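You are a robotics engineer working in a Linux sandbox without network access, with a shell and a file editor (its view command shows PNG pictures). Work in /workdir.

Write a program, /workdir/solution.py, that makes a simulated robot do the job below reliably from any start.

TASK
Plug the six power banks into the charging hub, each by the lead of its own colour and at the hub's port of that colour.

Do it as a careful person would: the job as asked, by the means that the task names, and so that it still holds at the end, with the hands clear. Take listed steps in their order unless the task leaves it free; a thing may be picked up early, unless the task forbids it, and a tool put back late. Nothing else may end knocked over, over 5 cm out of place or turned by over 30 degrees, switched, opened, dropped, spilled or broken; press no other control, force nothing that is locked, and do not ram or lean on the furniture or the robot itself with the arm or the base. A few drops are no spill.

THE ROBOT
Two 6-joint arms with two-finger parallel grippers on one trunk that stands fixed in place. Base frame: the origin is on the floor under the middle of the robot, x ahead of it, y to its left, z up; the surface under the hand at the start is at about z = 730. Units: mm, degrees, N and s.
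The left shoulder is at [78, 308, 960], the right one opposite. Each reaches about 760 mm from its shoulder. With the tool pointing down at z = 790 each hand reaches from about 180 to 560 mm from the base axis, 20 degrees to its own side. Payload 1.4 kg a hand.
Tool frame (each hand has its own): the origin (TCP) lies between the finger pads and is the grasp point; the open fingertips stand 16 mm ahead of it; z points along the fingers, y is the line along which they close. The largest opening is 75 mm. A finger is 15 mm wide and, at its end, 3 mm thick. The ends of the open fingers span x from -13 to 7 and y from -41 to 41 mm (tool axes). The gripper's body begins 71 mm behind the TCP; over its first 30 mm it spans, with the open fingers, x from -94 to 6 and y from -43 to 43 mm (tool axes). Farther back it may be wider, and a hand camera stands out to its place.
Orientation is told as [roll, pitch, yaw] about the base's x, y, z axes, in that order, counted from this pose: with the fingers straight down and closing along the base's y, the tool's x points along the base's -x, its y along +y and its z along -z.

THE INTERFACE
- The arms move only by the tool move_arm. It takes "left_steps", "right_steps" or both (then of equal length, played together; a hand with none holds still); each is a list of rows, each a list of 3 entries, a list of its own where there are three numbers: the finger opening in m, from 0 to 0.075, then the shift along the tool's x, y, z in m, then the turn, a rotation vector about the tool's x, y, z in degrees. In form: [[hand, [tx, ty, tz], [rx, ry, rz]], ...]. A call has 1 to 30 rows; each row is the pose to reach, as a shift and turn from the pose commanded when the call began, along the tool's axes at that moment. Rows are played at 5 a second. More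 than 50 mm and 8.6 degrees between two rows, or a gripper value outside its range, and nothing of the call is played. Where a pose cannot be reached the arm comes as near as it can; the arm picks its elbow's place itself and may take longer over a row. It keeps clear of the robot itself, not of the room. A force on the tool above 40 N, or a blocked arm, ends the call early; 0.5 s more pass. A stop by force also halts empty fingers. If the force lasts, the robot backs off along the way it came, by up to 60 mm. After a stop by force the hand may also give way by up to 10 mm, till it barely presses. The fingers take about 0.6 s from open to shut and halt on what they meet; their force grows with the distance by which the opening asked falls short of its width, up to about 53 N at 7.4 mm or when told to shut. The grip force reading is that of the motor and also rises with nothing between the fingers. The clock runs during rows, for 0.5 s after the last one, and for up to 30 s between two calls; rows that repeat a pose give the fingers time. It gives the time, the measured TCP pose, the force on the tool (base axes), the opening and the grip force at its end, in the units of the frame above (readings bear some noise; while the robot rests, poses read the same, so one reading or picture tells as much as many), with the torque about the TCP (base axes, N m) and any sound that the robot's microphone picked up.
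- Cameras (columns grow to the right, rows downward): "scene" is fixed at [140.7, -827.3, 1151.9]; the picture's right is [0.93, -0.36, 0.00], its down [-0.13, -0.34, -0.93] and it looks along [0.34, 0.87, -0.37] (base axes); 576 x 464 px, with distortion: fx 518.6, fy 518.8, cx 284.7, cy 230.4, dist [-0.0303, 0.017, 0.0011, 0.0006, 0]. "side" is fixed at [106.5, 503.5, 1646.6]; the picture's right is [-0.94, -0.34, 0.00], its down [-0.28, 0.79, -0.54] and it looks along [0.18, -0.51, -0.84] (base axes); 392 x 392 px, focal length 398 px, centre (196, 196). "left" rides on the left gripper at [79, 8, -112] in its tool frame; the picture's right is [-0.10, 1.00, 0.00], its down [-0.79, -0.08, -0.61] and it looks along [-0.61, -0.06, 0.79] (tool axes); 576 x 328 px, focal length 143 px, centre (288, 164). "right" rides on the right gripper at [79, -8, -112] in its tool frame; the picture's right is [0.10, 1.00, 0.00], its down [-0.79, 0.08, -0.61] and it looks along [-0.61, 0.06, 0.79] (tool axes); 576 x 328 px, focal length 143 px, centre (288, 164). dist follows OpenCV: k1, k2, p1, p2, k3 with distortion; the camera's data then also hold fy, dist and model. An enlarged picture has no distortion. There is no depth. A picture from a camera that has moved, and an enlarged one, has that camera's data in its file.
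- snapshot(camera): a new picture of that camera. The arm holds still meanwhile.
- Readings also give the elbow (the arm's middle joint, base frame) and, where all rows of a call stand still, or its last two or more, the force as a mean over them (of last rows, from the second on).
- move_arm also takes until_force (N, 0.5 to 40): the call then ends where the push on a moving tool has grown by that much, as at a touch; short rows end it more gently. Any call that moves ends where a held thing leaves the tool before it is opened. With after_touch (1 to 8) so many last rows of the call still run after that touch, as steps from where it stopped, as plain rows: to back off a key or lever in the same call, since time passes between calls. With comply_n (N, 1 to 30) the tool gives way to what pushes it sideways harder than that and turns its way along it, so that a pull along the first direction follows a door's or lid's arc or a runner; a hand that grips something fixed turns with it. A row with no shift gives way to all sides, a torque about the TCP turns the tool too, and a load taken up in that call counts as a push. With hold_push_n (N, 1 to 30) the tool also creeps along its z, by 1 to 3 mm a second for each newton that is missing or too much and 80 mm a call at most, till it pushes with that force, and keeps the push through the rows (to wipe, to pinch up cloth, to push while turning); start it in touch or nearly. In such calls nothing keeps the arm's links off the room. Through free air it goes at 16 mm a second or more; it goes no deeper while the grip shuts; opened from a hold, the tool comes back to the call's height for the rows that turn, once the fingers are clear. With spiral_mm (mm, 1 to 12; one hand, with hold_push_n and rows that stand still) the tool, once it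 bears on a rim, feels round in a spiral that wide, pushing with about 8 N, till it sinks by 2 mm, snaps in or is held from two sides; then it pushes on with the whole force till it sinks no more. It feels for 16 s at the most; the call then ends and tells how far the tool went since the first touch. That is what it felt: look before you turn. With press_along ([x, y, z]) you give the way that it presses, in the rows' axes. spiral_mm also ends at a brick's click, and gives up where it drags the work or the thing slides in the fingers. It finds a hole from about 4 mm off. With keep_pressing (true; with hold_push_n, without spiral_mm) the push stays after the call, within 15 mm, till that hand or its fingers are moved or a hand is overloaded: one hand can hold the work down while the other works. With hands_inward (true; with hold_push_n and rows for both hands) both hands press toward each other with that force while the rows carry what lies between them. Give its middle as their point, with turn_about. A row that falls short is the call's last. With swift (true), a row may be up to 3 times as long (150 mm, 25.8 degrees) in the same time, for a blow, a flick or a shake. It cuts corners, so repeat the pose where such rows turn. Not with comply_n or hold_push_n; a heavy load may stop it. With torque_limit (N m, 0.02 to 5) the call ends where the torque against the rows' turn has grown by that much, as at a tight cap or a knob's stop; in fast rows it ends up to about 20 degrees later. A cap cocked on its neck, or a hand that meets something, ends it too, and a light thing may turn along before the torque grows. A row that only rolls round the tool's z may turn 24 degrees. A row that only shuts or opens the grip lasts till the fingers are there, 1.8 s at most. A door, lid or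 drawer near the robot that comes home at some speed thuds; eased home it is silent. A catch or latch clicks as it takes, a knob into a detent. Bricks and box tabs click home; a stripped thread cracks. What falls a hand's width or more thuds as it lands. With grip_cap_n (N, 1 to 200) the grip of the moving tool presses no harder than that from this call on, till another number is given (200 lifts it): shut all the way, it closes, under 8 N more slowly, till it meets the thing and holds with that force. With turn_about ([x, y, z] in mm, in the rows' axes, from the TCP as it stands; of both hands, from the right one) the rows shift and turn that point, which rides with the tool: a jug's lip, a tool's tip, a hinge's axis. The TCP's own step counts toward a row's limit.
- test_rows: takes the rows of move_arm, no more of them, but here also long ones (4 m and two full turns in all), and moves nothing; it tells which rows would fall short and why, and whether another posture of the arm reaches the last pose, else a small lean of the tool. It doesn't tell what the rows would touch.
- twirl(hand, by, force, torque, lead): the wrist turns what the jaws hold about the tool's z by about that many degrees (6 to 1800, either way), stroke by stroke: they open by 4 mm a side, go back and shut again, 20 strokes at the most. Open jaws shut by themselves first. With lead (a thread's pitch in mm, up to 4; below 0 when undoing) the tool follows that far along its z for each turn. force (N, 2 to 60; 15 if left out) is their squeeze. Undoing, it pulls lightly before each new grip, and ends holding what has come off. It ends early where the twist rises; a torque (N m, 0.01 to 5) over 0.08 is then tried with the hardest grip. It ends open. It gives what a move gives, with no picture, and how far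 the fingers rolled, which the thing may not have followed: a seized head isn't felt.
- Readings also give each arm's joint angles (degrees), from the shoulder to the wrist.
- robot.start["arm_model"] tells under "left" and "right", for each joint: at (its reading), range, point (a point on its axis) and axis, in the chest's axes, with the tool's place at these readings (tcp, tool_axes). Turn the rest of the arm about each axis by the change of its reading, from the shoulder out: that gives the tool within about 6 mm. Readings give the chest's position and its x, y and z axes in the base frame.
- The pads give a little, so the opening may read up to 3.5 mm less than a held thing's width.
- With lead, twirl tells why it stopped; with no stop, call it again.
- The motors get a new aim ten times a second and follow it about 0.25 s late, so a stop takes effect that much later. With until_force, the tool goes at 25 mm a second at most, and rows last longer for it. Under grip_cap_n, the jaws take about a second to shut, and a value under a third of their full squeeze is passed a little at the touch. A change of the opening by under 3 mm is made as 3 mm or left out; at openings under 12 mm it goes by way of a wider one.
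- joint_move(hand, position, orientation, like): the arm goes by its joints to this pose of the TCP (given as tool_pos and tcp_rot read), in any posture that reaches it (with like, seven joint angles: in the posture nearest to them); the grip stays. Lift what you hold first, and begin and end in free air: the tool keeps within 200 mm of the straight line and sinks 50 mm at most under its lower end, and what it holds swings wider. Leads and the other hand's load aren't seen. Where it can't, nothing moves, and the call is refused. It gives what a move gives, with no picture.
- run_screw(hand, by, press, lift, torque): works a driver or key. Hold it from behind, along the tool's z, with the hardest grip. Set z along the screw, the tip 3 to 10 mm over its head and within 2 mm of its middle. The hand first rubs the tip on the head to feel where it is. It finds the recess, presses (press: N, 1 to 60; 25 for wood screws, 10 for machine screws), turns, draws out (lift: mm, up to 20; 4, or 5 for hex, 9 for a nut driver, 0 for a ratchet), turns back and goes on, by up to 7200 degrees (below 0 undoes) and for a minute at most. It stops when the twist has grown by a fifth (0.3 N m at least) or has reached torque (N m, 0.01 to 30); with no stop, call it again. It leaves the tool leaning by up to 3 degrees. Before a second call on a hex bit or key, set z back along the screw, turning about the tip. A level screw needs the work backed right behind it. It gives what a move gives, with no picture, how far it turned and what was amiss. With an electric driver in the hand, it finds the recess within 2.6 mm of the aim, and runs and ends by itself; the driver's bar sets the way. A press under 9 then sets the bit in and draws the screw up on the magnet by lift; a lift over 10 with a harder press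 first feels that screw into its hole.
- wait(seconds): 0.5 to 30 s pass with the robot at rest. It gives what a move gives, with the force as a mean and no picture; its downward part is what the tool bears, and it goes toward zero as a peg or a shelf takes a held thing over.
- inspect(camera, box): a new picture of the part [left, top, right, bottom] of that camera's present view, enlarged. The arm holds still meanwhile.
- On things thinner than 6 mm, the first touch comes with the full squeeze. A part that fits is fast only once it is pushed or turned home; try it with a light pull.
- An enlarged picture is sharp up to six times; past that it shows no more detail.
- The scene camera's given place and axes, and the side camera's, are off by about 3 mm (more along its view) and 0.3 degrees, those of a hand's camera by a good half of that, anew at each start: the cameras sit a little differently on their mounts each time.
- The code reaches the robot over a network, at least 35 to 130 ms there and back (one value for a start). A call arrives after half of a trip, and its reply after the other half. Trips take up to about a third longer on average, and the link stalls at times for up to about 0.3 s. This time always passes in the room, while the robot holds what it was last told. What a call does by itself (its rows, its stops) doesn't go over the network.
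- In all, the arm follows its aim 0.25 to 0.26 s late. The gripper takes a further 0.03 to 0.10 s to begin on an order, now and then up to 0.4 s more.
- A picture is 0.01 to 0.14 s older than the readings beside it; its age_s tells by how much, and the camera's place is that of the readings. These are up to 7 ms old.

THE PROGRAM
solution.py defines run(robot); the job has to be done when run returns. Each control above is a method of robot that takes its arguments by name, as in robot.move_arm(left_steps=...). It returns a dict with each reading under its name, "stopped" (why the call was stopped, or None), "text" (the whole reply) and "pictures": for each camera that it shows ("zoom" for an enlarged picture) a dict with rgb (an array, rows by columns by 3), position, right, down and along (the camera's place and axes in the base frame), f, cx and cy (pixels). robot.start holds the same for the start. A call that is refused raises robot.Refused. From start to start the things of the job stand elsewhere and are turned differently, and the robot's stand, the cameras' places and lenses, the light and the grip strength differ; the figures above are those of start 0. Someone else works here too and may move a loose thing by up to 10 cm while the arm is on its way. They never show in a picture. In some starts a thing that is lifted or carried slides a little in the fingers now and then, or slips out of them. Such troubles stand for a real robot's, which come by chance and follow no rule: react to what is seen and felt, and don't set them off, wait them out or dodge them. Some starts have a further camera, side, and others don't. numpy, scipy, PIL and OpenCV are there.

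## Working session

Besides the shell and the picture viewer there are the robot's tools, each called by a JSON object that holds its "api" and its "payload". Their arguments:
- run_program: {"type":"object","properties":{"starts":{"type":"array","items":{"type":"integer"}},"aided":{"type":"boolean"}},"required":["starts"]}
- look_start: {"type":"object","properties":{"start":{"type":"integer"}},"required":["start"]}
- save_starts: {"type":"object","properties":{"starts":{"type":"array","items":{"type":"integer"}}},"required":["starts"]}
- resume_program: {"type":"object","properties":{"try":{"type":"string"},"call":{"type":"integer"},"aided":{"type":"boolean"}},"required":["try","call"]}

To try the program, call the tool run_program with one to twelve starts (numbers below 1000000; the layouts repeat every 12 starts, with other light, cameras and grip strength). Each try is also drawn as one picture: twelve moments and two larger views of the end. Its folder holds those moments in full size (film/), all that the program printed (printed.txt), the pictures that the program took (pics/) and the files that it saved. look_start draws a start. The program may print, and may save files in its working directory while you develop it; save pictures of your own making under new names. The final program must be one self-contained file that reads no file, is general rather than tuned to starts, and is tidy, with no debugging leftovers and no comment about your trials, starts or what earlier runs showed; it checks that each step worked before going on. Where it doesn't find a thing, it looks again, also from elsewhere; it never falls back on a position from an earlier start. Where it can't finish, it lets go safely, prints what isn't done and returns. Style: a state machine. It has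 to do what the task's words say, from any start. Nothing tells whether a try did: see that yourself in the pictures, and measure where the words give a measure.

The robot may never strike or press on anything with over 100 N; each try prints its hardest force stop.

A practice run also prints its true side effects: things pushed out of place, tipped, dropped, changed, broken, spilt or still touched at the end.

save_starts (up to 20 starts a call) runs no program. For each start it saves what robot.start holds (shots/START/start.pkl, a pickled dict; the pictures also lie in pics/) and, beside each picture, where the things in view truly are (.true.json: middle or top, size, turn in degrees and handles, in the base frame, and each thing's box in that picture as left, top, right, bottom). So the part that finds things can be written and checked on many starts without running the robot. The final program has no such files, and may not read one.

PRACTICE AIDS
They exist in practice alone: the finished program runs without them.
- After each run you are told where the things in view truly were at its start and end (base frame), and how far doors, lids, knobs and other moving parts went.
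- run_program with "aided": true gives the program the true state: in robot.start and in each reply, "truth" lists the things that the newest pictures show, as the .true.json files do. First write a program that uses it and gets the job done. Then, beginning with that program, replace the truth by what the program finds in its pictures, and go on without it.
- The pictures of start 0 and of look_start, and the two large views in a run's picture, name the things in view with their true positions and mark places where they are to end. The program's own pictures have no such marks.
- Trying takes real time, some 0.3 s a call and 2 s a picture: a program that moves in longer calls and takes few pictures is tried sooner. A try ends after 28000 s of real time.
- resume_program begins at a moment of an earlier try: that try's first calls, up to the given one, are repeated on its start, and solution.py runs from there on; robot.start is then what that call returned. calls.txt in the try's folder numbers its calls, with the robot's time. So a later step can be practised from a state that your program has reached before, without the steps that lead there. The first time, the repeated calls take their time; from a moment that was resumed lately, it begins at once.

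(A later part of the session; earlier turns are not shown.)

```bash
cd /workdir && wc -l src/*.py && cat src/h_job.py
```

```text
   85 src/a_geom.py
  184 src/b_vision.py
   69 src/c_things.py
  133 src/d_arm.py
   65 src/e_survey.py
  129 src/f_plugs.py
   72 src/g_grasp.py
  522 src/h_job.py
 1259 total


# ---------------------------------------------------------------- the job

CARRY_HEIGHT = 60.0
NARROW = 2.0
MOST_SETBACKS = 8
MOST_SHIFTS = 8


class End:
    """One end of a lead, with the port that it belongs in. plug is where it was last seen loose."""

    def __init__(self, colour, shape, port):
        self.colour, self.shape, self.port = colour, shape, np.array([0, port, PORT_HEIGHT])
        self.name = f'{COLOURS[colour]} {shape.name} plug'
        self.staged = pose((CARRY_HEIGHT - PORT_HEIGHT) * UP) @ self.at_port(-45)
        self.plug = self.partner = None
        self.seated = False
        self.setbacks = self.shifts = self.misgrips = 0

    def at_port(self, depth):
        """The plug's pose in line with its port, with its tip that far in."""
        return pose(self.port + [depth, 0, 0] - self.shape.tip)

    def port_grasp(self, depth):
        return Grasp(Plug(self.colour, self.shape, self.at_port(depth)), play=11)

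    def depth_in(self, view):
        """How far the plug is in its port, by where a view from above shows the back of its body; None if it doesn't."""
        length, width, height = self.shape.half
        u, v, places = cells(self.at_port(self.shape.seated) @ pose([-length, 0, 0.8 - height]),
                             (-11, 10), (-width - 4, width + 4), 0.25)
        own = cv2.remap(view.kind, view.project(places).astype(np.float32), None, cv2.INTER_NEAREST, borderValue=-1) == self.colour
        wide = own.sum(1) * 0.25 > width + 3.3
        if wide.sum() < 10:
            return None
        back = wide.argmax()
        middle = np.median(v[back:back + 16][own[back:back + 16]])
        return self.shape.seated + u[back, 0] if back and abs(middle) < 3 else None


class Job:
    """The state machine. Each state is a method that does one step, checks it and returns the next state."""

    def __init__(self, robot):
        self.robot = robot
        self.arms = [Arm(robot, side) for side in ('left', 'right')]
        self.station = Station(self.arms)
        self.ends, self.plans = [], []
        self.arm = self.end = self.grasp = self.held = self.drop = self.lead = self.seat_view = None
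        self.setbacks = self.tries = self.level = 0

    def run(self, state=None):
        state = state or self.survey
        while state:
            checkpoint(self, state)  #D
            try:
                state = state()
            except (Trouble, self.robot.Refused) as trouble:
                print(f'{self.end.name if self.end else state.__name__}: {trouble}')
                dbg('TROUBLE', trouble)  #D
                self.setbacks += 1
                if self.end:
                    self.end.setbacks += 1
                state = self.recover if self.setbacks < 60 else None
        for end in self.ends:
            if not end.seated:
                print(f'Not done: the {end.name} is not in its port.')

    # ---- helpers

    def park(self, arm):
        arm.opening = OPEN
        arm.move(inv(arm.station) @ tool([330, arm.sign * 400, 930], 10), pace=45, rest=0)

    def use(self, arm):
        """Makes this the working arm, with the other one out of its way."""
        for other in self.arms:
            if other is not arm and self.arm is not arm:
                self.park(other)
        self.arm = arm
        return arm

    def nearer_arm(self, y):
        """The arm on whose side that place lies. Near the middle, the working arm will do."""
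        side = carry(self.arms[0].station, [0, y, 0])[1]
        return self.arm if self.arm and self.arm.sign * side > -100 else self.arms[int(side < 0)]

    def open_ends(self):
        return [end for end in self.ends if not end.seated and end.setbacks < MOST_SETBACKS]

    def solids(self):
        return FURNITURE + [carry(end.at_port(end.shape.seated), end.shape.bounds) for end in self.ends if end.seated]

    def look_down(self, place):
        """Goes to a standpoint over the table, and gives the plan of what shows from there."""
        arm = self.use(self.nearer_arm(place[1]))
        arm.offsets, arm.opening = arm.usual_offsets, OPEN
        arm.move(arm.within_reach(tool(place, -3)), pace=45)
        view = arm.look(arm.where()[:3, 3] * [1, 1, 0] - [10, 0, 0], 2)
        arm.register(view, self.station.parts)
        self.plans = [Plan(view, self.solids())] + self.plans[:8]
        return self.plans[0]

    def can_serve(self, arm, end):
        return arm.reserve(end.port_grasp(end.shape.seated).tool_pose(0)) >= 0

    def can_take(self, arm, grasp, T=None):
        return (arm.room(grasp.tool_pose(0, grasp.sweep, T), grasp.opening, self.solids()) > 3
                and min(arm.reserve(grasp.tool_pose(height, grasp.sweep, T)) for height in (0, CARRY_HEIGHT)) >= 0)

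    def free_place(self):
        """A level pose for the plug on a clear part of the table, where a serving arm can take it again."""
        end, grasp, plug = self.end, self.grasp, self.end.plug
        servers = [arm for arm in self.arms if self.can_serve(arm, end)]
        if end.shifts >= MOST_SHIFTS:
            raise Trouble('it does not come to lie well')
        kind = np.full_like(self.plans[0].kind, Plan.UNSEEN)
        for plan in self.plans[::-1]:
            kind = np.where(plan.kind == Plan.UNSEEN, kind, plan.kind)
        taken = np.where(kind == Plan.UNSEEN, 0.1, (kind >= 0) & (kind != end.colour)).astype(np.float32)
        for seated in (other for other in self.ends if other.seated):
            taken[-130 - Plan.LOW[0]:, int(seated.port[1]) - Plan.LOW[1] + np.arange(-3, 4)] = 1
        clutter = cv2.blur(taken, (45, 49)) + cv2.blur(taken, (21, 35))
        x, y = np.mgrid[-216:-64:8, -280:281:8].reshape(2, -1)
        far = np.hypot(x - plug.T[0, 3], y - plug.T[1, 3])
        other = end.partner.port if end.partner.seated or not end.partner.plug else end.partner.plug.T[:3, 3]
        apart = np.hypot(x - other[0], y - other[1])
        cost = (20 * clutter[x - Plan.LOW[0], y - Plan.LOW[1]] + abs(y - end.port[1]) / 300 + abs(x + 120) / 150
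                + np.maximum(apart - 260, 0) / 20 + 3 * (apart < 40) + 3 * (far < 30) + grasp.on_cable * far / 80)
        for share in (0, 0.3, 0.6):
            for i in np.argsort(cost)[:600:3]:
                place = pose([x[i], y[i], plug.shape.half[2]], euler(yaw=share * angles(plug.T)[2]))
                if self.can_take(self.arm, grasp, place) and (share or any(self.can_take(arm, Grasp(plug), place) for arm in servers)):
                    return place
        raise Trouble('there is no place to lay it')

    def holding(self):
        return self.arm.opening == 0 and self.arm.gap > max(self.grasp.width - 3.5, 0.8)

    def check_grip(self):
        if not self.holding():
            raise Trouble('it is no longer in the fingers')

    def measure_lying(self):
        """Measures the plug under the open fingers, and gives where they are from their spot."""
        plug = self.grasp.plug
        before = plug.T  #D
        view = self.arm.look(plug.T[:3, 3], 5)
        share = plug.search(view, [(0, 0, 0), (0, 0, 3)], (0, 9))
        if share < 0.6:
            share = max(share, plug.search(view, product(range(-16, 17, 8), range(-12, 13, 6), [0]), [0]))
        error = carry(inv(self.grasp.frame()), self.arm.fingertips())
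        dbg('  lying %.2f' % share, plug.T[:3, 3] - before[:3, 3], plug.T[2, 3].round(1), angles(plug.T), 'corner', error, mark(view, plug))  #D
        if share < SHOWN or abs(plug.T[2, 3] - self.level) > 18:
            raise Trouble('it is not where it was seen')
        return error

    def measure_held(self, shifts, pitches):
        """Finds how the plug sits in the fingers, by the picture that was taken for this."""
        view, hand = self.seat_view
        plug = Plug(self.end.colour, self.end.shape, hand @ self.held)
        share = plug.search(view, shifts, pitches, distance_known=True)
        change = inv(hand @ self.held) @ plug.T  #D
        self.held = inv(hand) @ plug.T
        dbg('  held %.2f' % share, change[:3, 3], angles(change), 'gap', self.arm.gap, 'seat', self.seat(), mark(view, plug))  #D
        return share >= SHOWN

    def seat(self):
        """How the held plug is off a firm grasp: its shift and its turn."""
        off = Grasp(Plug(self.end.colour, self.end.shape, pose())).tool_pose(0) @ self.held
        return np.r_[off[:3, 3], angles(off)]

    def tip_offset(self):
        """Looks at the port, and gives where the held plug's tip is from its mouth."""
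        arm = self.arm
        self.check_grip()
        view = arm.look(self.end.port - [0, 0, 5], 3)
        ok = arm.register(view, self.station.parts, (2, 1, 0.6), least=35)
        offset = carry(arm.where() @ self.held, self.end.shape.tip) - self.end.port
        dbg('  tip', offset, mark(view, Plug(self.end.colour, self.end.shape, arm.where() @ self.held)), '' if ok else 'UNREG')  #D
        return offset

    def joints_at(self, depth):
        """The joint angles that put the held plug in line with its port, with its tip that far in."""
        return self.arm.joints(self.end.at_port(depth) @ inv(self.held))

    def touch(self, depths, force):
        """Draws the tip back, and brings it up to the port through these depths, in the end with a light force."""
        arm = self.arm
        sway = np.eye(6)[0] * np.sign(self.joints_at(-12) - self.joints_at(0)) * 0.7
        aims = [self.joints_at(depth) + self.lead + sway * np.clip(-depth / 4 - 2, 0, 1) for depth in depths]
        push = arm.lead_for([1, 0, 0], self.end.port)
        arm.play([arm.chain.forward(q) for q in aims + [aims[-1] + push * each for each in force]])

    def press(self, depth, force):
        """Aims the tip at that depth, and lets a force along the port rise and fall again.

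        The force points a little down, which keeps a bank in its rack.
        """
        q, lead = self.joints_at(depth) + self.lead, self.arm.lead_for([force, 0, -0.13 * max(force, 0)], self.end.port)
        shares = (0.15, 0.3, 0.45, 0.6, 0.7, 0.8, 0.9, 1, 1, 0.8, 0.6, 0.4, 0.2, 0.1, 0.1)
        self.arm.play([self.arm.chain.forward(q + lead * share) for share in shares], may_stall=True)

    # ---- states

    def survey(self):
        """Finds the hub, calibrates both arms by it, and finds the banks."""
        station = self.station
        for y, x in ((-20, 400), (-140, 400), (80, 400), (-80, 330), (40, 330), (-260, 380)):
            if station.hub_colours is None:
                arm = self.use(self.arms[1])
                arm.move(arm.within_reach(inv(arm.station) @ tool([x, y, 900], 30)))
                station.sight(arm, arm.look(carry(inv(arm.station), [x + 140, y, 750]), 1.6))
        if station.hub_colours is None:
            raise Trouble('the hub does not show')
        higher = 15 * self.setbacks
        for arm in self.arms[::-1]:
            self.use(arm)
            seen = 0
            for x, y, z, tilt, yaw in ((-70, 60, 120, 35, 0), (-90, 20, 90, 40, 15), (-90, 200, 130, 25, -20)):
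                arm.move(arm.within_reach(tool([x, arm.sign * y, z + higher], tilt, arm.sign * yaw)))
                seen += station.sight(arm, arm.look([0, 0, 25], 2))
            if seen < 2:
                raise Trouble(f'the hub does not show from the {arm.side}')
            for y in (200, 240):
                arm.move(arm.within_reach(tool([-90, arm.sign * y, 130 + higher], 30)))
                view = arm.look([0, arm.sign * 160, 30], 2)
                arm.register(view, hub_parts(station.hub_colours))
                station.sight_banks(view)
                if sum(arm.sign * port > 0 for port in station.bank_ports.values()) == 3:
                    break
        if len(station.bank_ports) < len(COLOURS):
            raise Trouble('not all banks show')
        for port, colour in zip(HUB_PORTS, station.hub_colours):
            pair = End(colour, LARGE, port), End(colour, SMALL, station.bank_ports[colour])
            pair[0].partner, pair[1].partner = pair[::-1]
            self.ends += pair
        return self.scan

    def scan(self):
        """Looks over the table for the loose plugs, and from more standpoints while one is missing."""
        if any(arm.heard_pop for arm in self.arms):
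            return self.review
        self.end, loose, side = None, self.open_ends(), self.arm.sign
        for end in loose:
            end.plug = None
        standpoints = ([(-120, y, 170) for y in (200, 50, -200, -50)] + [(-210, y, 150) for y in (-250, -100, 50, 200)]
                       + [(-70, y, 130) for y in (290, 140, 0, -140, -290)])
        for x, y, z in standpoints:
            if all(end.plug for end in loose):
                break
            plan = self.look_down([x, side * y, z])
            for colour in {end.colour for end in loose}:
                for plug in plan.plugs(colour):
                    for end in loose:
                        if (end.colour, end.shape) == (colour, plug.shape) and (not end.plug or plug.trust > end.plug.trust):
                            end.plug = plug
        for end in loose:
            end.setbacks += end.plug is None
        return self.choose

    def choose(self):
        """Picks the plug to go on with: one that no loose lead lies against, and whose lead will bury few plugs."""
        found = [end for end in self.open_ends() if end.plug]
        if not found:
            return self.review
        loose = [end.colour for end in found]
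        trouble = {end: min(grasp.cost(loose) for grasp in grasps(end.plug)) + 3 * end.setbacks for end in found}

        def cost(end):
            a, b = end.port[1], end.partner.port[1]
            bow = np.array([[-90 - 80 * np.sin(t), a + (b - a) * t / np.pi] for t in np.linspace(0, np.pi, 20)]
                           + [[x, y] for x in range(-90, -20, 15) for y in (a, b)])
            buried = sum(norm(bow - other.plug.T[:2, 3], axis=1).min() < 22 for other in found if other.colour != end.colour)
            travel = norm(end.plug.T[:2, 3] - end.port[:2])
            return trouble[end] + 0.5 * trouble.get(end.partner, 0) + buried + travel / 100 - 10 * end.partner.seated

        dbg('choose', ' '.join('%s%s(%d,%d,%d):%.1f/%.1f' % (COLOURS[e.colour][0], e.shape.name[0].upper(), *e.plug.T[:2, 3], angles(e.plug.T)[2], trouble[e], cost(e)) for e in found))  #D
        self.end = min(found, key=cost)
        return self.study

    def study(self):
        """Looks closely at the plug, and settles which arm takes it, how, and where to."""
        end = self.end
        for _ in range(3):
            x, y = end.plug.T[:2, 3]
            plan = self.look_down([min(x + 50, -30), y, 130])
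            end.plug = next((plug for plug in plan.plugs(end.colour) if plug.shape is end.shape), end.plug)
            if norm(end.plug.T[:2, 3] - [x, y]) < 50:
                break
        view = self.arm.look(end.plug.T[:3, 3] - 25 * end.plug.T[:3, 0], 3.5)
        near = [plug for plug in Plan(view, self.solids()).plugs(end.colour) if plug.shape is end.shape]
        if not near:
            dbg('  lost', mark(view, end.plug))  #D
            raise Trouble('it is not where it was seen')
        end.plug = near[0]
        dbg('  study', end.plug.T[:3, 3], angles(end.plug.T), '%.2f' % end.plug.trust, mark(view, end.plug))  #D
        arms = sorted(self.arms, key=lambda arm: (not self.can_serve(arm, end), arm is not self.arm))
        chance = np.random.default_rng(self.setbacks)
        ways = sorted(grasps(end.plug), key=lambda grasp: grasp.cost() + end.misgrips * (1.5 * grasp.firm + chance.random()))
        for grasp in ways:
            for arm in arms:
                if self.can_take(arm, grasp):
                    self.grasp = grasp
                    self.use(arm)
                    self.drop = None if grasp.firm and self.can_serve(arm, end) else self.free_place()
                    dbg('  grasp', arm.side, 'firm' if grasp.firm else (grasp.spot[:2, 3], angles(grasp.spot)[2].round()), 'play %d sweep %d cost %.1f first %.1f snag %d' % (grasp.opening - grasp.width + .1, grasp.sweep, grasp.cost(), ways[0].cost(), grasp.snag()), '' if self.drop is None else 'drop %s %d' % (self.drop[:2, 3], angles(self.drop)[2]))  #D
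                    return self.hover
        raise Trouble('no hand can get at it')

    def hover(self):
        """Brings the fingers over the plug, and measures its place from there."""
        arm, grasp = self.arm, self.grasp
        arm.offsets, arm.opening, self.level = arm.usual_offsets, NARROW, grasp.plug.T[2, 3]
        arm.move(grasp.tool_pose(90, grasp.sweep), grasp.tool_pose(48, grasp.sweep))
        self.lead = 0.8 * (arm.joints(grasp.tool_pose(48, grasp.sweep)) - arm.q)
        arm.register(arm.look(carry(arm.where(), [0, 0, 30]), 2), self.station.parts)
        self.measure_lying()
        return self.descend

    def descend(self):
        """Lowers the fingers round the plug. They open only just above it, so that no cable gets between them."""
        arm, grasp = self.arm, self.grasp
        self.end.misgrips += 1
        above = grasp.tool_pose(14, grasp.sweep)
        for attempt in range(4):
            arm.move(*[grasp.tool_pose(30, grasp.sweep)] * (attempt > 0), above, lead=self.lead, pace=8)
            self.lead = self.lead + 0.7 * (arm.joints(above) - arm.q)
            error = carry(inv(grasp.frame()), arm.fingertips()) - [grasp.sweep, 0, 14]
            dbg('  err', error)  #D
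            if (abs(error[:2]) < [3, (grasp.opening - grasp.width) / 6]).all():
                break
        arm.grip(grasp.opening)
        if grasp.sweep:
            arm.move(grasp.tool_pose(0, grasp.sweep), grasp.tool_pose(0, -3), lead=self.lead, pace=5, rest=0)
        arm.move(grasp.tool_pose(-7 if grasp.on_cable else -2), lead=self.lead, pace=4)
        return self.take

    def take(self):
        """Makes sure that the plug lies between the fingers, and shuts them."""
        arm, grasp, plug = self.arm, self.grasp, self.grasp.plug
        ahead, height = 0, -2
        for attempt in range(0 if grasp.on_cable else 5):
            error = self.measure_lying()
            if abs(error[1]) > (grasp.opening - grasp.width) / 2 + 2.5:
                raise Trouble('a finger came down on it')
            if attempt == 4 or (abs(error[0]) < 3 and error[2] < 3):
                break
            ahead, height = np.clip(ahead - 0.8 * error[0], -16, 16), height - np.clip(error[2] - 1.5, 0, 3)
            arm.move(grasp.tool_pose(5, ahead), grasp.tool_pose(height, ahead), lead=self.lead, pace=4)
        off = inv(grasp.frame()) @ arm.where()
        arm.grip(0)
        dbg('  gap', arm.gap, carry(inv(grasp.frame()), arm.fingertips()))  #D
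        if not self.holding() or arm.gap > grasp.width + 0.6:
            arm.look(plug.T[:3, 3], 4)  #D
            raise Trouble(f'the fingers shut to {arm.gap:.0f} mm on it')
        self.end.misgrips = self.tries = 0
        squared = pose(off[:3, 3] * [1, 0, 1], tool((0, 0, 0), np.degrees(np.arcsin(off[0, 2])))[:3, :3])
        self.held = inv(grasp.frame() @ squared) @ pose(plug.T[:3, 3], euler(0, *angles(plug.T)[1:]))
        return self.push if self.level > PORT_HEIGHT - 1 else self.lift

    def lift(self):
        """Draws the plug out from under other cables, and raises it."""
        arm, grasp = self.arm, self.grasp
        back = pose(-grasp.snag() * flat(grasp.plug.T)[:3, 0])
        if grasp.snag():
            arm.move(back @ grasp.tool_pose(4), pace=10, rest=0)
        arm.move(back @ grasp.tool_pose(CARRY_HEIGHT), pace=15, rest=0)
        self.check_grip()
        return self.offer if self.drop is None else self.shift

    def shift(self):
        """Lays the plug on its free place."""
        arm, grasp, end = self.arm, self.grasp, self.end
        grasp.plug.T = self.drop
        arm.move(grasp.tool_pose(CARRY_HEIGHT), pace=25, rest=0)
        self.check_grip()
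        hanging = 0 if grasp.on_cable else -carry(grasp.tool_pose(0) @ self.held, end.shape.bounds)[:, 2].min()
        arm.move(grasp.tool_pose(20), pace=15, rest=0)
        arm.move(grasp.tool_pose(max(hanging - 3, -1)), pace=6)
        arm.grip(grasp.width + 14)
        arm.move(grasp.tool_pose(90), rest=0)
        end.shifts += 1
        return self.study

    def offer(self):
        """Measures the held plug before a port of another colour, and brings it in front of its own."""
        arm, end = self.arm, self.end
        ports = np.array([other.port[1] - end.port[1] for other in self.ends if other is not end])
        aside = ports[(abs(ports) - 0.3 * arm.sign * ports).argmin()]
        arm.move(pose([0, aside, 0]) @ end.staged @ inv(self.held), pace=25)
        self.check_grip()
        registered = arm.register(arm.look(end.port + [0, aside / 2, 0], 2.2), self.station.parts)
        self.seat_view = arm.look((arm.where() @ self.held)[:3, 3], 6), arm.where()
        shown = self.measure_held([(0, 0, rise) for rise in (-3, 0, 3)], (-16, -8, 0, 8, 16))
        shift, _, _, roll, pitch, yaw = self.seat()
        finger = carry(end.at_port(end.shape.seated) @ inv(self.held), fingers(arm.gap)[0])
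        if not (shown and shift < 8 and abs(pitch) < 11 and max(abs(roll), abs(yaw)) < 8 and finger[finger[:, 2] < 50, 0].max() < 1):
            dbg('  BAD SEAT')  #D
            self.drop = self.free_place()
            return self.shift
        arm.move(end.staged @ inv(self.held), pace=15, rest=0)
        arm.move(pose([0, 0, 3]) @ end.at_port(-22) @ inv(self.held), pace=10, rest=0)
        self.lead = np.zeros(6)
        self.touch((-16, -12, -10, -8, -6, -6), ())
        self.lead = self.joints_at(-6) - arm.q
        if not (arm.register(arm.look(end.port, 2.6), self.station.parts, (3, 1.5, 0.7), least=45) or registered):
            raise Trouble('its port does not show')
        return self.align

    def align(self):
        """Touches the port with the tip again and again, each time aiming off by the last error.

        The touches also tell how far the plug is from the camera. A tip that stays put in spite of a new aim is
        already held by the port's mouth.
        """
        arm, end = self.arm, self.end
        aside = np.array([(0, 0, 0), (0, 0, 0), (0, 0, 0.9), (0, 0, -0.9)][self.tries])
        last = last_lead = None
        for touch in range(10):
            self.touch((-12, -12, -10, -8, -6, -4, -2, 0, 2), (1, 1) if touch else (3, 3, 1, 1))
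            error = self.tip_offset() - aside
            if error[0] < -8:
                raise Trouble('something is in the way of its port')
            if last is not None and norm(error - last) < 0.35 and abs(error[1:]).max() < 3.5:
                self.lead = last_lead
                dbg('  go stuck', error)  #D
                return self.push
            ray = end.port - (arm.where() @ arm.mount)[:3, 3]
            nearer = -ray / ray[0] * (error[0] - 0.5) * (0.4 if touch and abs(error[0]) < 1.5 else 0.9)
            self.held = inv(arm.where()) @ pose(nearer) @ arm.where() @ self.held
            if norm(nearer) > 1.5:
                self.measure_held([(0, 0, 0)], [0])
            last, last_lead = carry(arm.where() @ self.held, end.shape.tip) - end.port - aside, self.lead
            if abs(last[1:]).max() < 0.9 + 0.07 * touch and (touch == 0 or error[0] < 1.8):
                dbg('  go', last)  #D
                return self.push
            self.lead = self.lead + 0.6 * (arm.joints(pose(-last * [0, 1, 1]) @ arm.where()) - arm.q)
        raise Trouble('it does not come in line with its port')

    def push(self):
        """Pushes the plug home, harder each time as long as it is going in."""
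        arm, end = self.arm, self.end
        for force in (end.shape.force, end.shape.force + 4, end.shape.force + 8):
            self.press(2, force)
            snapped, depth = arm.snapped, self.tip_offset()[0]
            dbg('  F', force)  #D
            if snapped and depth > end.shape.seated - 3:
                return self.release
            if depth < 2 and force > end.shape.force:
                break
        if depth > end.shape.seated - 2:
            return self.release
        self.press(-10, -14 if depth > 2 else -5)
        arm.move(end.at_port(-25) @ inv(self.held), end.staged @ inv(self.held), pace=10, rest=0)
        self.tries += 1
        if self.tries > 3:
            raise Trouble('it does not go into its port')
        return self.offer

    def release(self):
        """Takes the load off the plug in its port, and lets go of it."""
        arm, end = self.arm, self.end
        depth = carry(arm.where() @ self.held, end.shape.tip)[0]
        arm.move(end.at_port(depth) @ inv(self.held), lead=self.lead, rest=1)
        arm.grip(2 * end.shape.half[1] + 10)
        arm.move(pose([0, 0, 25]) @ arm.where(), pose([-10, 0, 70]) @ arm.where(), pace=18, rest=0)
        end.seated = True
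        if end.partner not in self.open_ends() or not end.partner.plug or arm.heard_pop:
            return self.scan
        self.end = end.partner
        return self.study

    def review(self):
        """Looks at every port from two sides, and goes back to a plug that is not home."""
        self.end, depths = None, {end: [] for end in self.ends}
        for arm in self.arms:
            arm.heard_pop = False
        for y in self.arm.sign * np.array([265, 175, 65, 0, -65, -175, -265]):
            self.look_down([-30, y, 130])
            view = self.arm.look([-25, y, PORT_HEIGHT], 3)
            for end in self.ends:
                if abs(end.port[1] - y) < 95:
                    depths[end].append(end.depth_in(view))
        dbg('review', [(COLOURS[e.colour][0] + e.shape.name[0].upper(), [d and round(float(d - e.shape.seated), 1) for d in depths[e]]) for e in self.ends])  #D
        for end, seen in depths.items():
            seen = [depth for depth in seen if depth is not None]
            end.seated = len(seen) >= 2 and np.mean(seen) > end.shape.seated - 2.2
        for end in self.open_ends():
            seen = [depth for depth in depths[end] if depth is not None]
            if len(seen) >= 2:
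                end.setbacks += 1
                self.end, self.grasp = end, end.port_grasp(np.mean(seen))
                self.use(max(self.arms, key=lambda arm: arm.reserve(self.grasp.tool_pose(0))))
                return self.hover
        return self.scan if self.open_ends() else self.finish

    def recover(self):
        """Gets clear. A plug that is still held goes to a free place, or else is let go of over the table."""
        arm = self.arm
        if self.grasp and self.holding() and arm.fingertips()[2] > 12:
            arm.move(pose([min(-90 - arm.fingertips()[0], 0), 0, 0]) @ arm.where(), pace=10)
            if self.drop is None:
                self.drop = arm.where() @ self.held
                self.drop = self.free_place()
                arm.move(pose([0, 0, CARRY_HEIGHT - arm.fingertips()[2]]) @ arm.where(), pace=15, rest=0)
                self.shift()
                return self.scan
            arm.move(pose([0, 0, 5 - arm.fingertips()[2]]) @ arm.where(), pace=10)
        arm.grip(min(arm.gap + 12, OPEN))
        arm.move(pose([0, 0, max(110 - arm.where()[2, 3], 0)]) @ arm.where(), pace=20, rest=0)
        return self.scan if self.ends else self.survey

    def finish(self):
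        for arm in self.arms:
            self.park(arm)


def run(robot):
    Job(robot).run()
```

```bash
cd /workdir && cat src/f_plugs.py src/g_grasp.py
```

```text
# ---------------------------------------------------------------- plugs on the table

UP = np.array([0, 0, 1.0])
SHOWN = 0.45  # the share of its outline by which a plug counts as seen


class Plan:
    """A view redrawn as seen from straight above, one mm to a cell: the colour of what lies on the table."""
    LOW, HIGH = np.array([-360, -420]), np.array([0, 400])
    BARE, UNSEEN = -1, -2

    def __init__(self, view, solids):
        kind = view.kind.copy()
        for solid in solids + [carry(view.T, finger) for finger in view.fingers]:
            if carry(inv(view.T), solid)[:, 2].min() > 5:
                corners = np.clip(view.project(solid), -2e4, 2e4).astype(np.int32)
                cv2.fillConvexPoly(kind, cv2.convexHull(corners), self.UNSEEN)
        x, y = np.mgrid[self.LOW[0]:self.HIGH[0], self.LOW[1]:self.HIGH[1]]
        pixels = view.project(np.stack([x, y, np.full_like(x, 4)], -1)).astype(np.float32)
        self.view = view
        self.kind = cv2.remap(kind, pixels, None, cv2.INTER_NEAREST, borderValue=self.UNSEEN)

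    def at(self, points):
        cells = np.clip(np.round(points[..., :2] - self.LOW).astype(int), 0, self.HIGH - self.LOW - 1)
        return self.kind[cells[..., 0], cells[..., 1]]

    def lumps(self, colour):
        """Places where that colour is wider than a cable, but narrower than a cloth."""
        mask = (self.kind == colour).astype(np.float32)
        seen = cv2.blur((self.kind != self.UNSEEN).astype(np.float32), (61, 61))
        density = cv2.GaussianBlur(mask, (0, 0), 3.5) * (cv2.blur(mask, (61, 61)) < 0.42 * seen)
        for _ in range(12):
            cell = np.unravel_index(density.argmax(), density.shape)
            if density[cell] < 0.68:
                return
            cv2.circle(density, (int(cell[1]), int(cell[0])), 15, 0, -1)
            yield self.LOW + cell

    def best_lay(self, colour, shape, middle):
        """The pose near middle at which a plug of that shape explains the colours best, and its score."""
        length, width = shape.half[:2]
        along = np.linspace(-length + 2, length - 2, 7)
        body = [(u, v) for u in along for v in np.linspace(-width + 1.2, width - 1.2, 4)]
        beside = [(u, v) for u in along for v in (-width - 3.5, width + 3.5)]
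        beside += [(-length - u, v) for u in (5, 8) for v in (-6, 6)]
        ahead = [(length + u, v) for u in (5, 7, 9) for v in (-3, 0, 3)]
        cable = [(-length - u, 0) for u in (3, 5, 7, 9, 11, 13)]
        groups = ((body, 1.0), (beside, -0.7), (ahead, -0.4), (cable, 0.4))
        points = np.concatenate([group for group, _ in groups])
        weights = np.concatenate([np.full(len(group), weight / len(group)) for group, weight in groups])
        yaws = np.arange(-180, 180, 7.5)
        turned = points @ turn(np.outer(yaws, [0, 0, 1]))[:, :2, :2].transpose(0, 2, 1)
        places = middle + np.mgrid[-9:10:1.5, -9:10:1.5].reshape(2, -1).T
        kinds = self.at(places[:, None, None] + turned)
        scores = np.where(kinds == colour, 1.0, np.where(kinds == self.BARE, 0.0, 0.4)) @ weights
        place, yaw = np.unravel_index(scores.argmax(), scores.shape)
        return pose([*places[place], shape.half[2]], euler(yaw=yaws[yaw])), scores.max()

    def plugs(self, colour):
        """The plugs of that colour, surest first."""
        found = []
        for middle in self.lumps(colour):
            for shape in (LARGE, SMALL):
                T, score = self.best_lay(colour, shape, middle)
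                if score > 0.8:
                    plug = Plug(colour, shape, T)
                    plug.T, share = plug.fit(self.view, T, UP, [3, 3, 6, 4, 3, 8], (3, 2, 1.2, 0.8), faint=0.25)
                    plug.trust, plug.plan = share + score / 2, self
                    found.append(plug)
        kept = []
        for plug in sorted(found, key=lambda plug: -plug.trust):
            if plug.trust > 0.9 and all(norm(plug.T[:3, 3] - other.T[:3, 3]) > 14 for other in kept):
                kept.append(plug)
        return kept

    def cable(self, plug):
        """Follows the plug's cable. Gives the poses along it at which it shows."""
        T = flat(plug.T) @ pose([-plug.shape.half[0] - 14, 0, 0])
        bends = np.arange(-30, 31, 5)
        feelers = np.array([[-u, v, 0] for u in range(2, 14, 2) for v in (-1, 0, 1)])
        for _ in range(10):
            ways = [T @ pose(axes=euler(yaw=bend)) for bend in bends]
            kinds = np.array([self.at(carry(way, feelers)) for way in ways])
            scores = np.where(kinds == plug.colour, 1, 0.4 * (kinds != self.BARE)).mean(1) - abs(bends) / 300
            if scores.max() < 0.45:
                return
            T = ways[scores.argmax()] @ pose([-6, 0, 0])
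            if self.at(T[:3, 3]) == plug.colour:
                yield T


class Plug:
    def __init__(self, colour, shape, T):
        self.colour, self.shape, self.T, self.trust, self.plan = colour, shape, T, 0.0, None

    def fit(self, view, start, known, spread, reaches, faint):
        """Fits a pose to the plug's outline, hardly moving it along the unit vector known.

        Gives the pose, and the share of the outline that was found.
        """
        def place(x, _=None):
            return pose(x[:3] - 0.9 * known * (known @ x[:3])) @ start @ pose(axes=turn(x[3:]))

        fit = Fit([view], [Part(self.shape.body, self.colour, faint=faint)], place, spread, reaches)
        return place(fit.x), fit.share

    def contrast(self, view, T):
        """How much more of the plug's colour lies inside its outline than just outside."""
        tint = np.clip((view.layers(self.colour)[..., 3] - 0.04) / 0.08, 0, 1)
        corners = np.clip(view.project(carry(T, self.shape.body)), -2e3, 2e3).astype(np.int32)
        inside = cv2.fillConvexPoly(np.zeros(tint.shape, np.uint8), cv2.convexHull(corners), 1)
        size = 2 * round(2 * view.f / norm(T[:3, 3] - view.T[:3, 3])) + 1
        return cv2.mean(tint, inside)[0] - cv2.mean(tint, cv2.dilate(inside, np.ones((size, size))) - inside)[0]

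    def search(self, view, shifts, pitches, distance_known=False):
        """Measures the pose in a near view, trying it shifted and pitched. Gives the share of the outline found."""
        ray = self.T[:3, 3] - view.T[:3, 3]
        found = []
        for shift, pitch in product(shifts, pitches):
            T, share = self.fit(view, self.T @ pose(shift, euler(pitch=pitch)), distance_known * ray / norm(ray),
                                [4, 4, 4, 2, 5, 3], (4, 2.5, 1.5, 0.8, 0.5), faint=0.09)
            change = norm(T[:3, 3] - self.T[:3, 3]) + norm(turn_of(T @ inv(self.T))) / 2
            found.append((share + self.contrast(view, T) - change / 80, share, T))
        _, share, T = max(found, key=lambda each: each[0])
        if share >= SHOWN:
            self.T = T
        return share


# ---------------------------------------------------------------- ways to take hold

def flat(T):
    """That pose, laid level on the table."""
    return pose([*T[:2, 3], 0], euler(yaw=angles(T)[2]))


def cells(T, along, across, step=1.0):
    """The cells of a rectangle in a level frame: their own two coordinates, and their places."""
    u, v = np.mgrid[along[0]:along[1] + step / 2:step, across[0]:across[1] + step / 2:step]
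    return u, v, carry(T, np.stack([u, v, 0 * u], -1))


class Grasp:
    """A way to take a plug. Its spot is where the fingertips shut, in the level frame of the plug.

    They come down sweep mm ahead of it and go back from there, which shoves other cables off the plug.
    Only a firm grasp, on the back of the body, is good for plugging in. The others serve to shift the plug.
    """

    def __init__(self, plug, spot=None, on_cable=False, play=14.0, sweep=0.0):
        self.plug, self.on_cable, self.sweep = plug, on_cable, sweep
        self.firm = spot is None
        self.spot = pose([5 - plug.shape.half[0], 0, 0]) if self.firm else spot
        self.width = 4.0 if on_cable else 2 * plug.shape.half[1]
        self.opening = self.width + play

    def frame(self, T=None):
        """The spot, at the level of the plug's underside, for the plug as it lies or at the pose T."""
        T = self.plug.T if T is None else T
        level = 0 if self.on_cable else carry(T, self.spot[:3, 3] - self.plug.shape.half * UP)[2]
        return pose(level * UP) @ flat(T) @ self.spot

    def tool_pose(self, height, ahead=0.0, T=None):
        pitch = np.clip(angles(self.plug.T if T is None else T)[1], -4, 16)
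        tilt = 12 if self.on_cable else 30 - self.firm * pitch
        return self.frame(T) @ tool([ahead, 0, height], tilt) @ pose(-CORNER)

    def clutter(self, colours):
        """How much the fingers would come down on cables of these colours."""
        half = self.opening / 2
        u, v, places = cells(self.frame() @ pose([self.sweep, 0, 0]), (-3, 16), (-half - 4, half + 4))
        kinds = self.plug.plan.at(places)
        over = abs(v) < self.width / 2 + 3
        beside = np.interp(abs(v), [half, half + 4.5], [1, 0.1]) * np.interp(u, [8, 16], [1, 0.3])
        return (np.where(over, kinds != self.plug.colour, beside) * np.isin(kinds, colours)).sum() / 10

    def cost(self, colours=range(len(COLOURS))):
        kind = 0 if self.firm else 4 + self.on_cable * norm(self.spot[:3, 3]) / 25
        return kind + self.sweep / 25 + (14 - self.opening + self.width) / 12 + self.clutter(colours)

    def snag(self):
        """How far the plug must be drawn back to come out from under other cables."""
        tip, half = self.plug.shape.tip[0], self.plug.shape.half[1]
        u, _, places = cells(flat(self.plug.T), (self.spot[0, 3] + self.sweep + 4, tip + 12), (-half, half))
        kinds = self.plug.plan.at(places)
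        crossing = u[(kinds >= 0) & (kinds != self.plug.colour)]
        return tip + 15 - crossing.min() if len(crossing) > 8 else 0.0


def grasps(plug):
    """The ways to take a plug that lies on the table."""
    length, about = plug.shape.half[0], pose(axes=euler(yaw=180))
    ways = []
    for play in (14, 9):
        ways += [Grasp(plug, play=play, sweep=sweep) for sweep in range(0, 41, 5)]
        ways += [Grasp(plug, pose([along, 0, 0]) @ about, play=play) for along in (length - 6, 9 - length)]
        ways += [Grasp(plug, inv(flat(plug.T)) @ spot @ facing, True, play)
                 for spot in plug.plan.cable(plug) for facing in (pose(), about)]
    return ways
```

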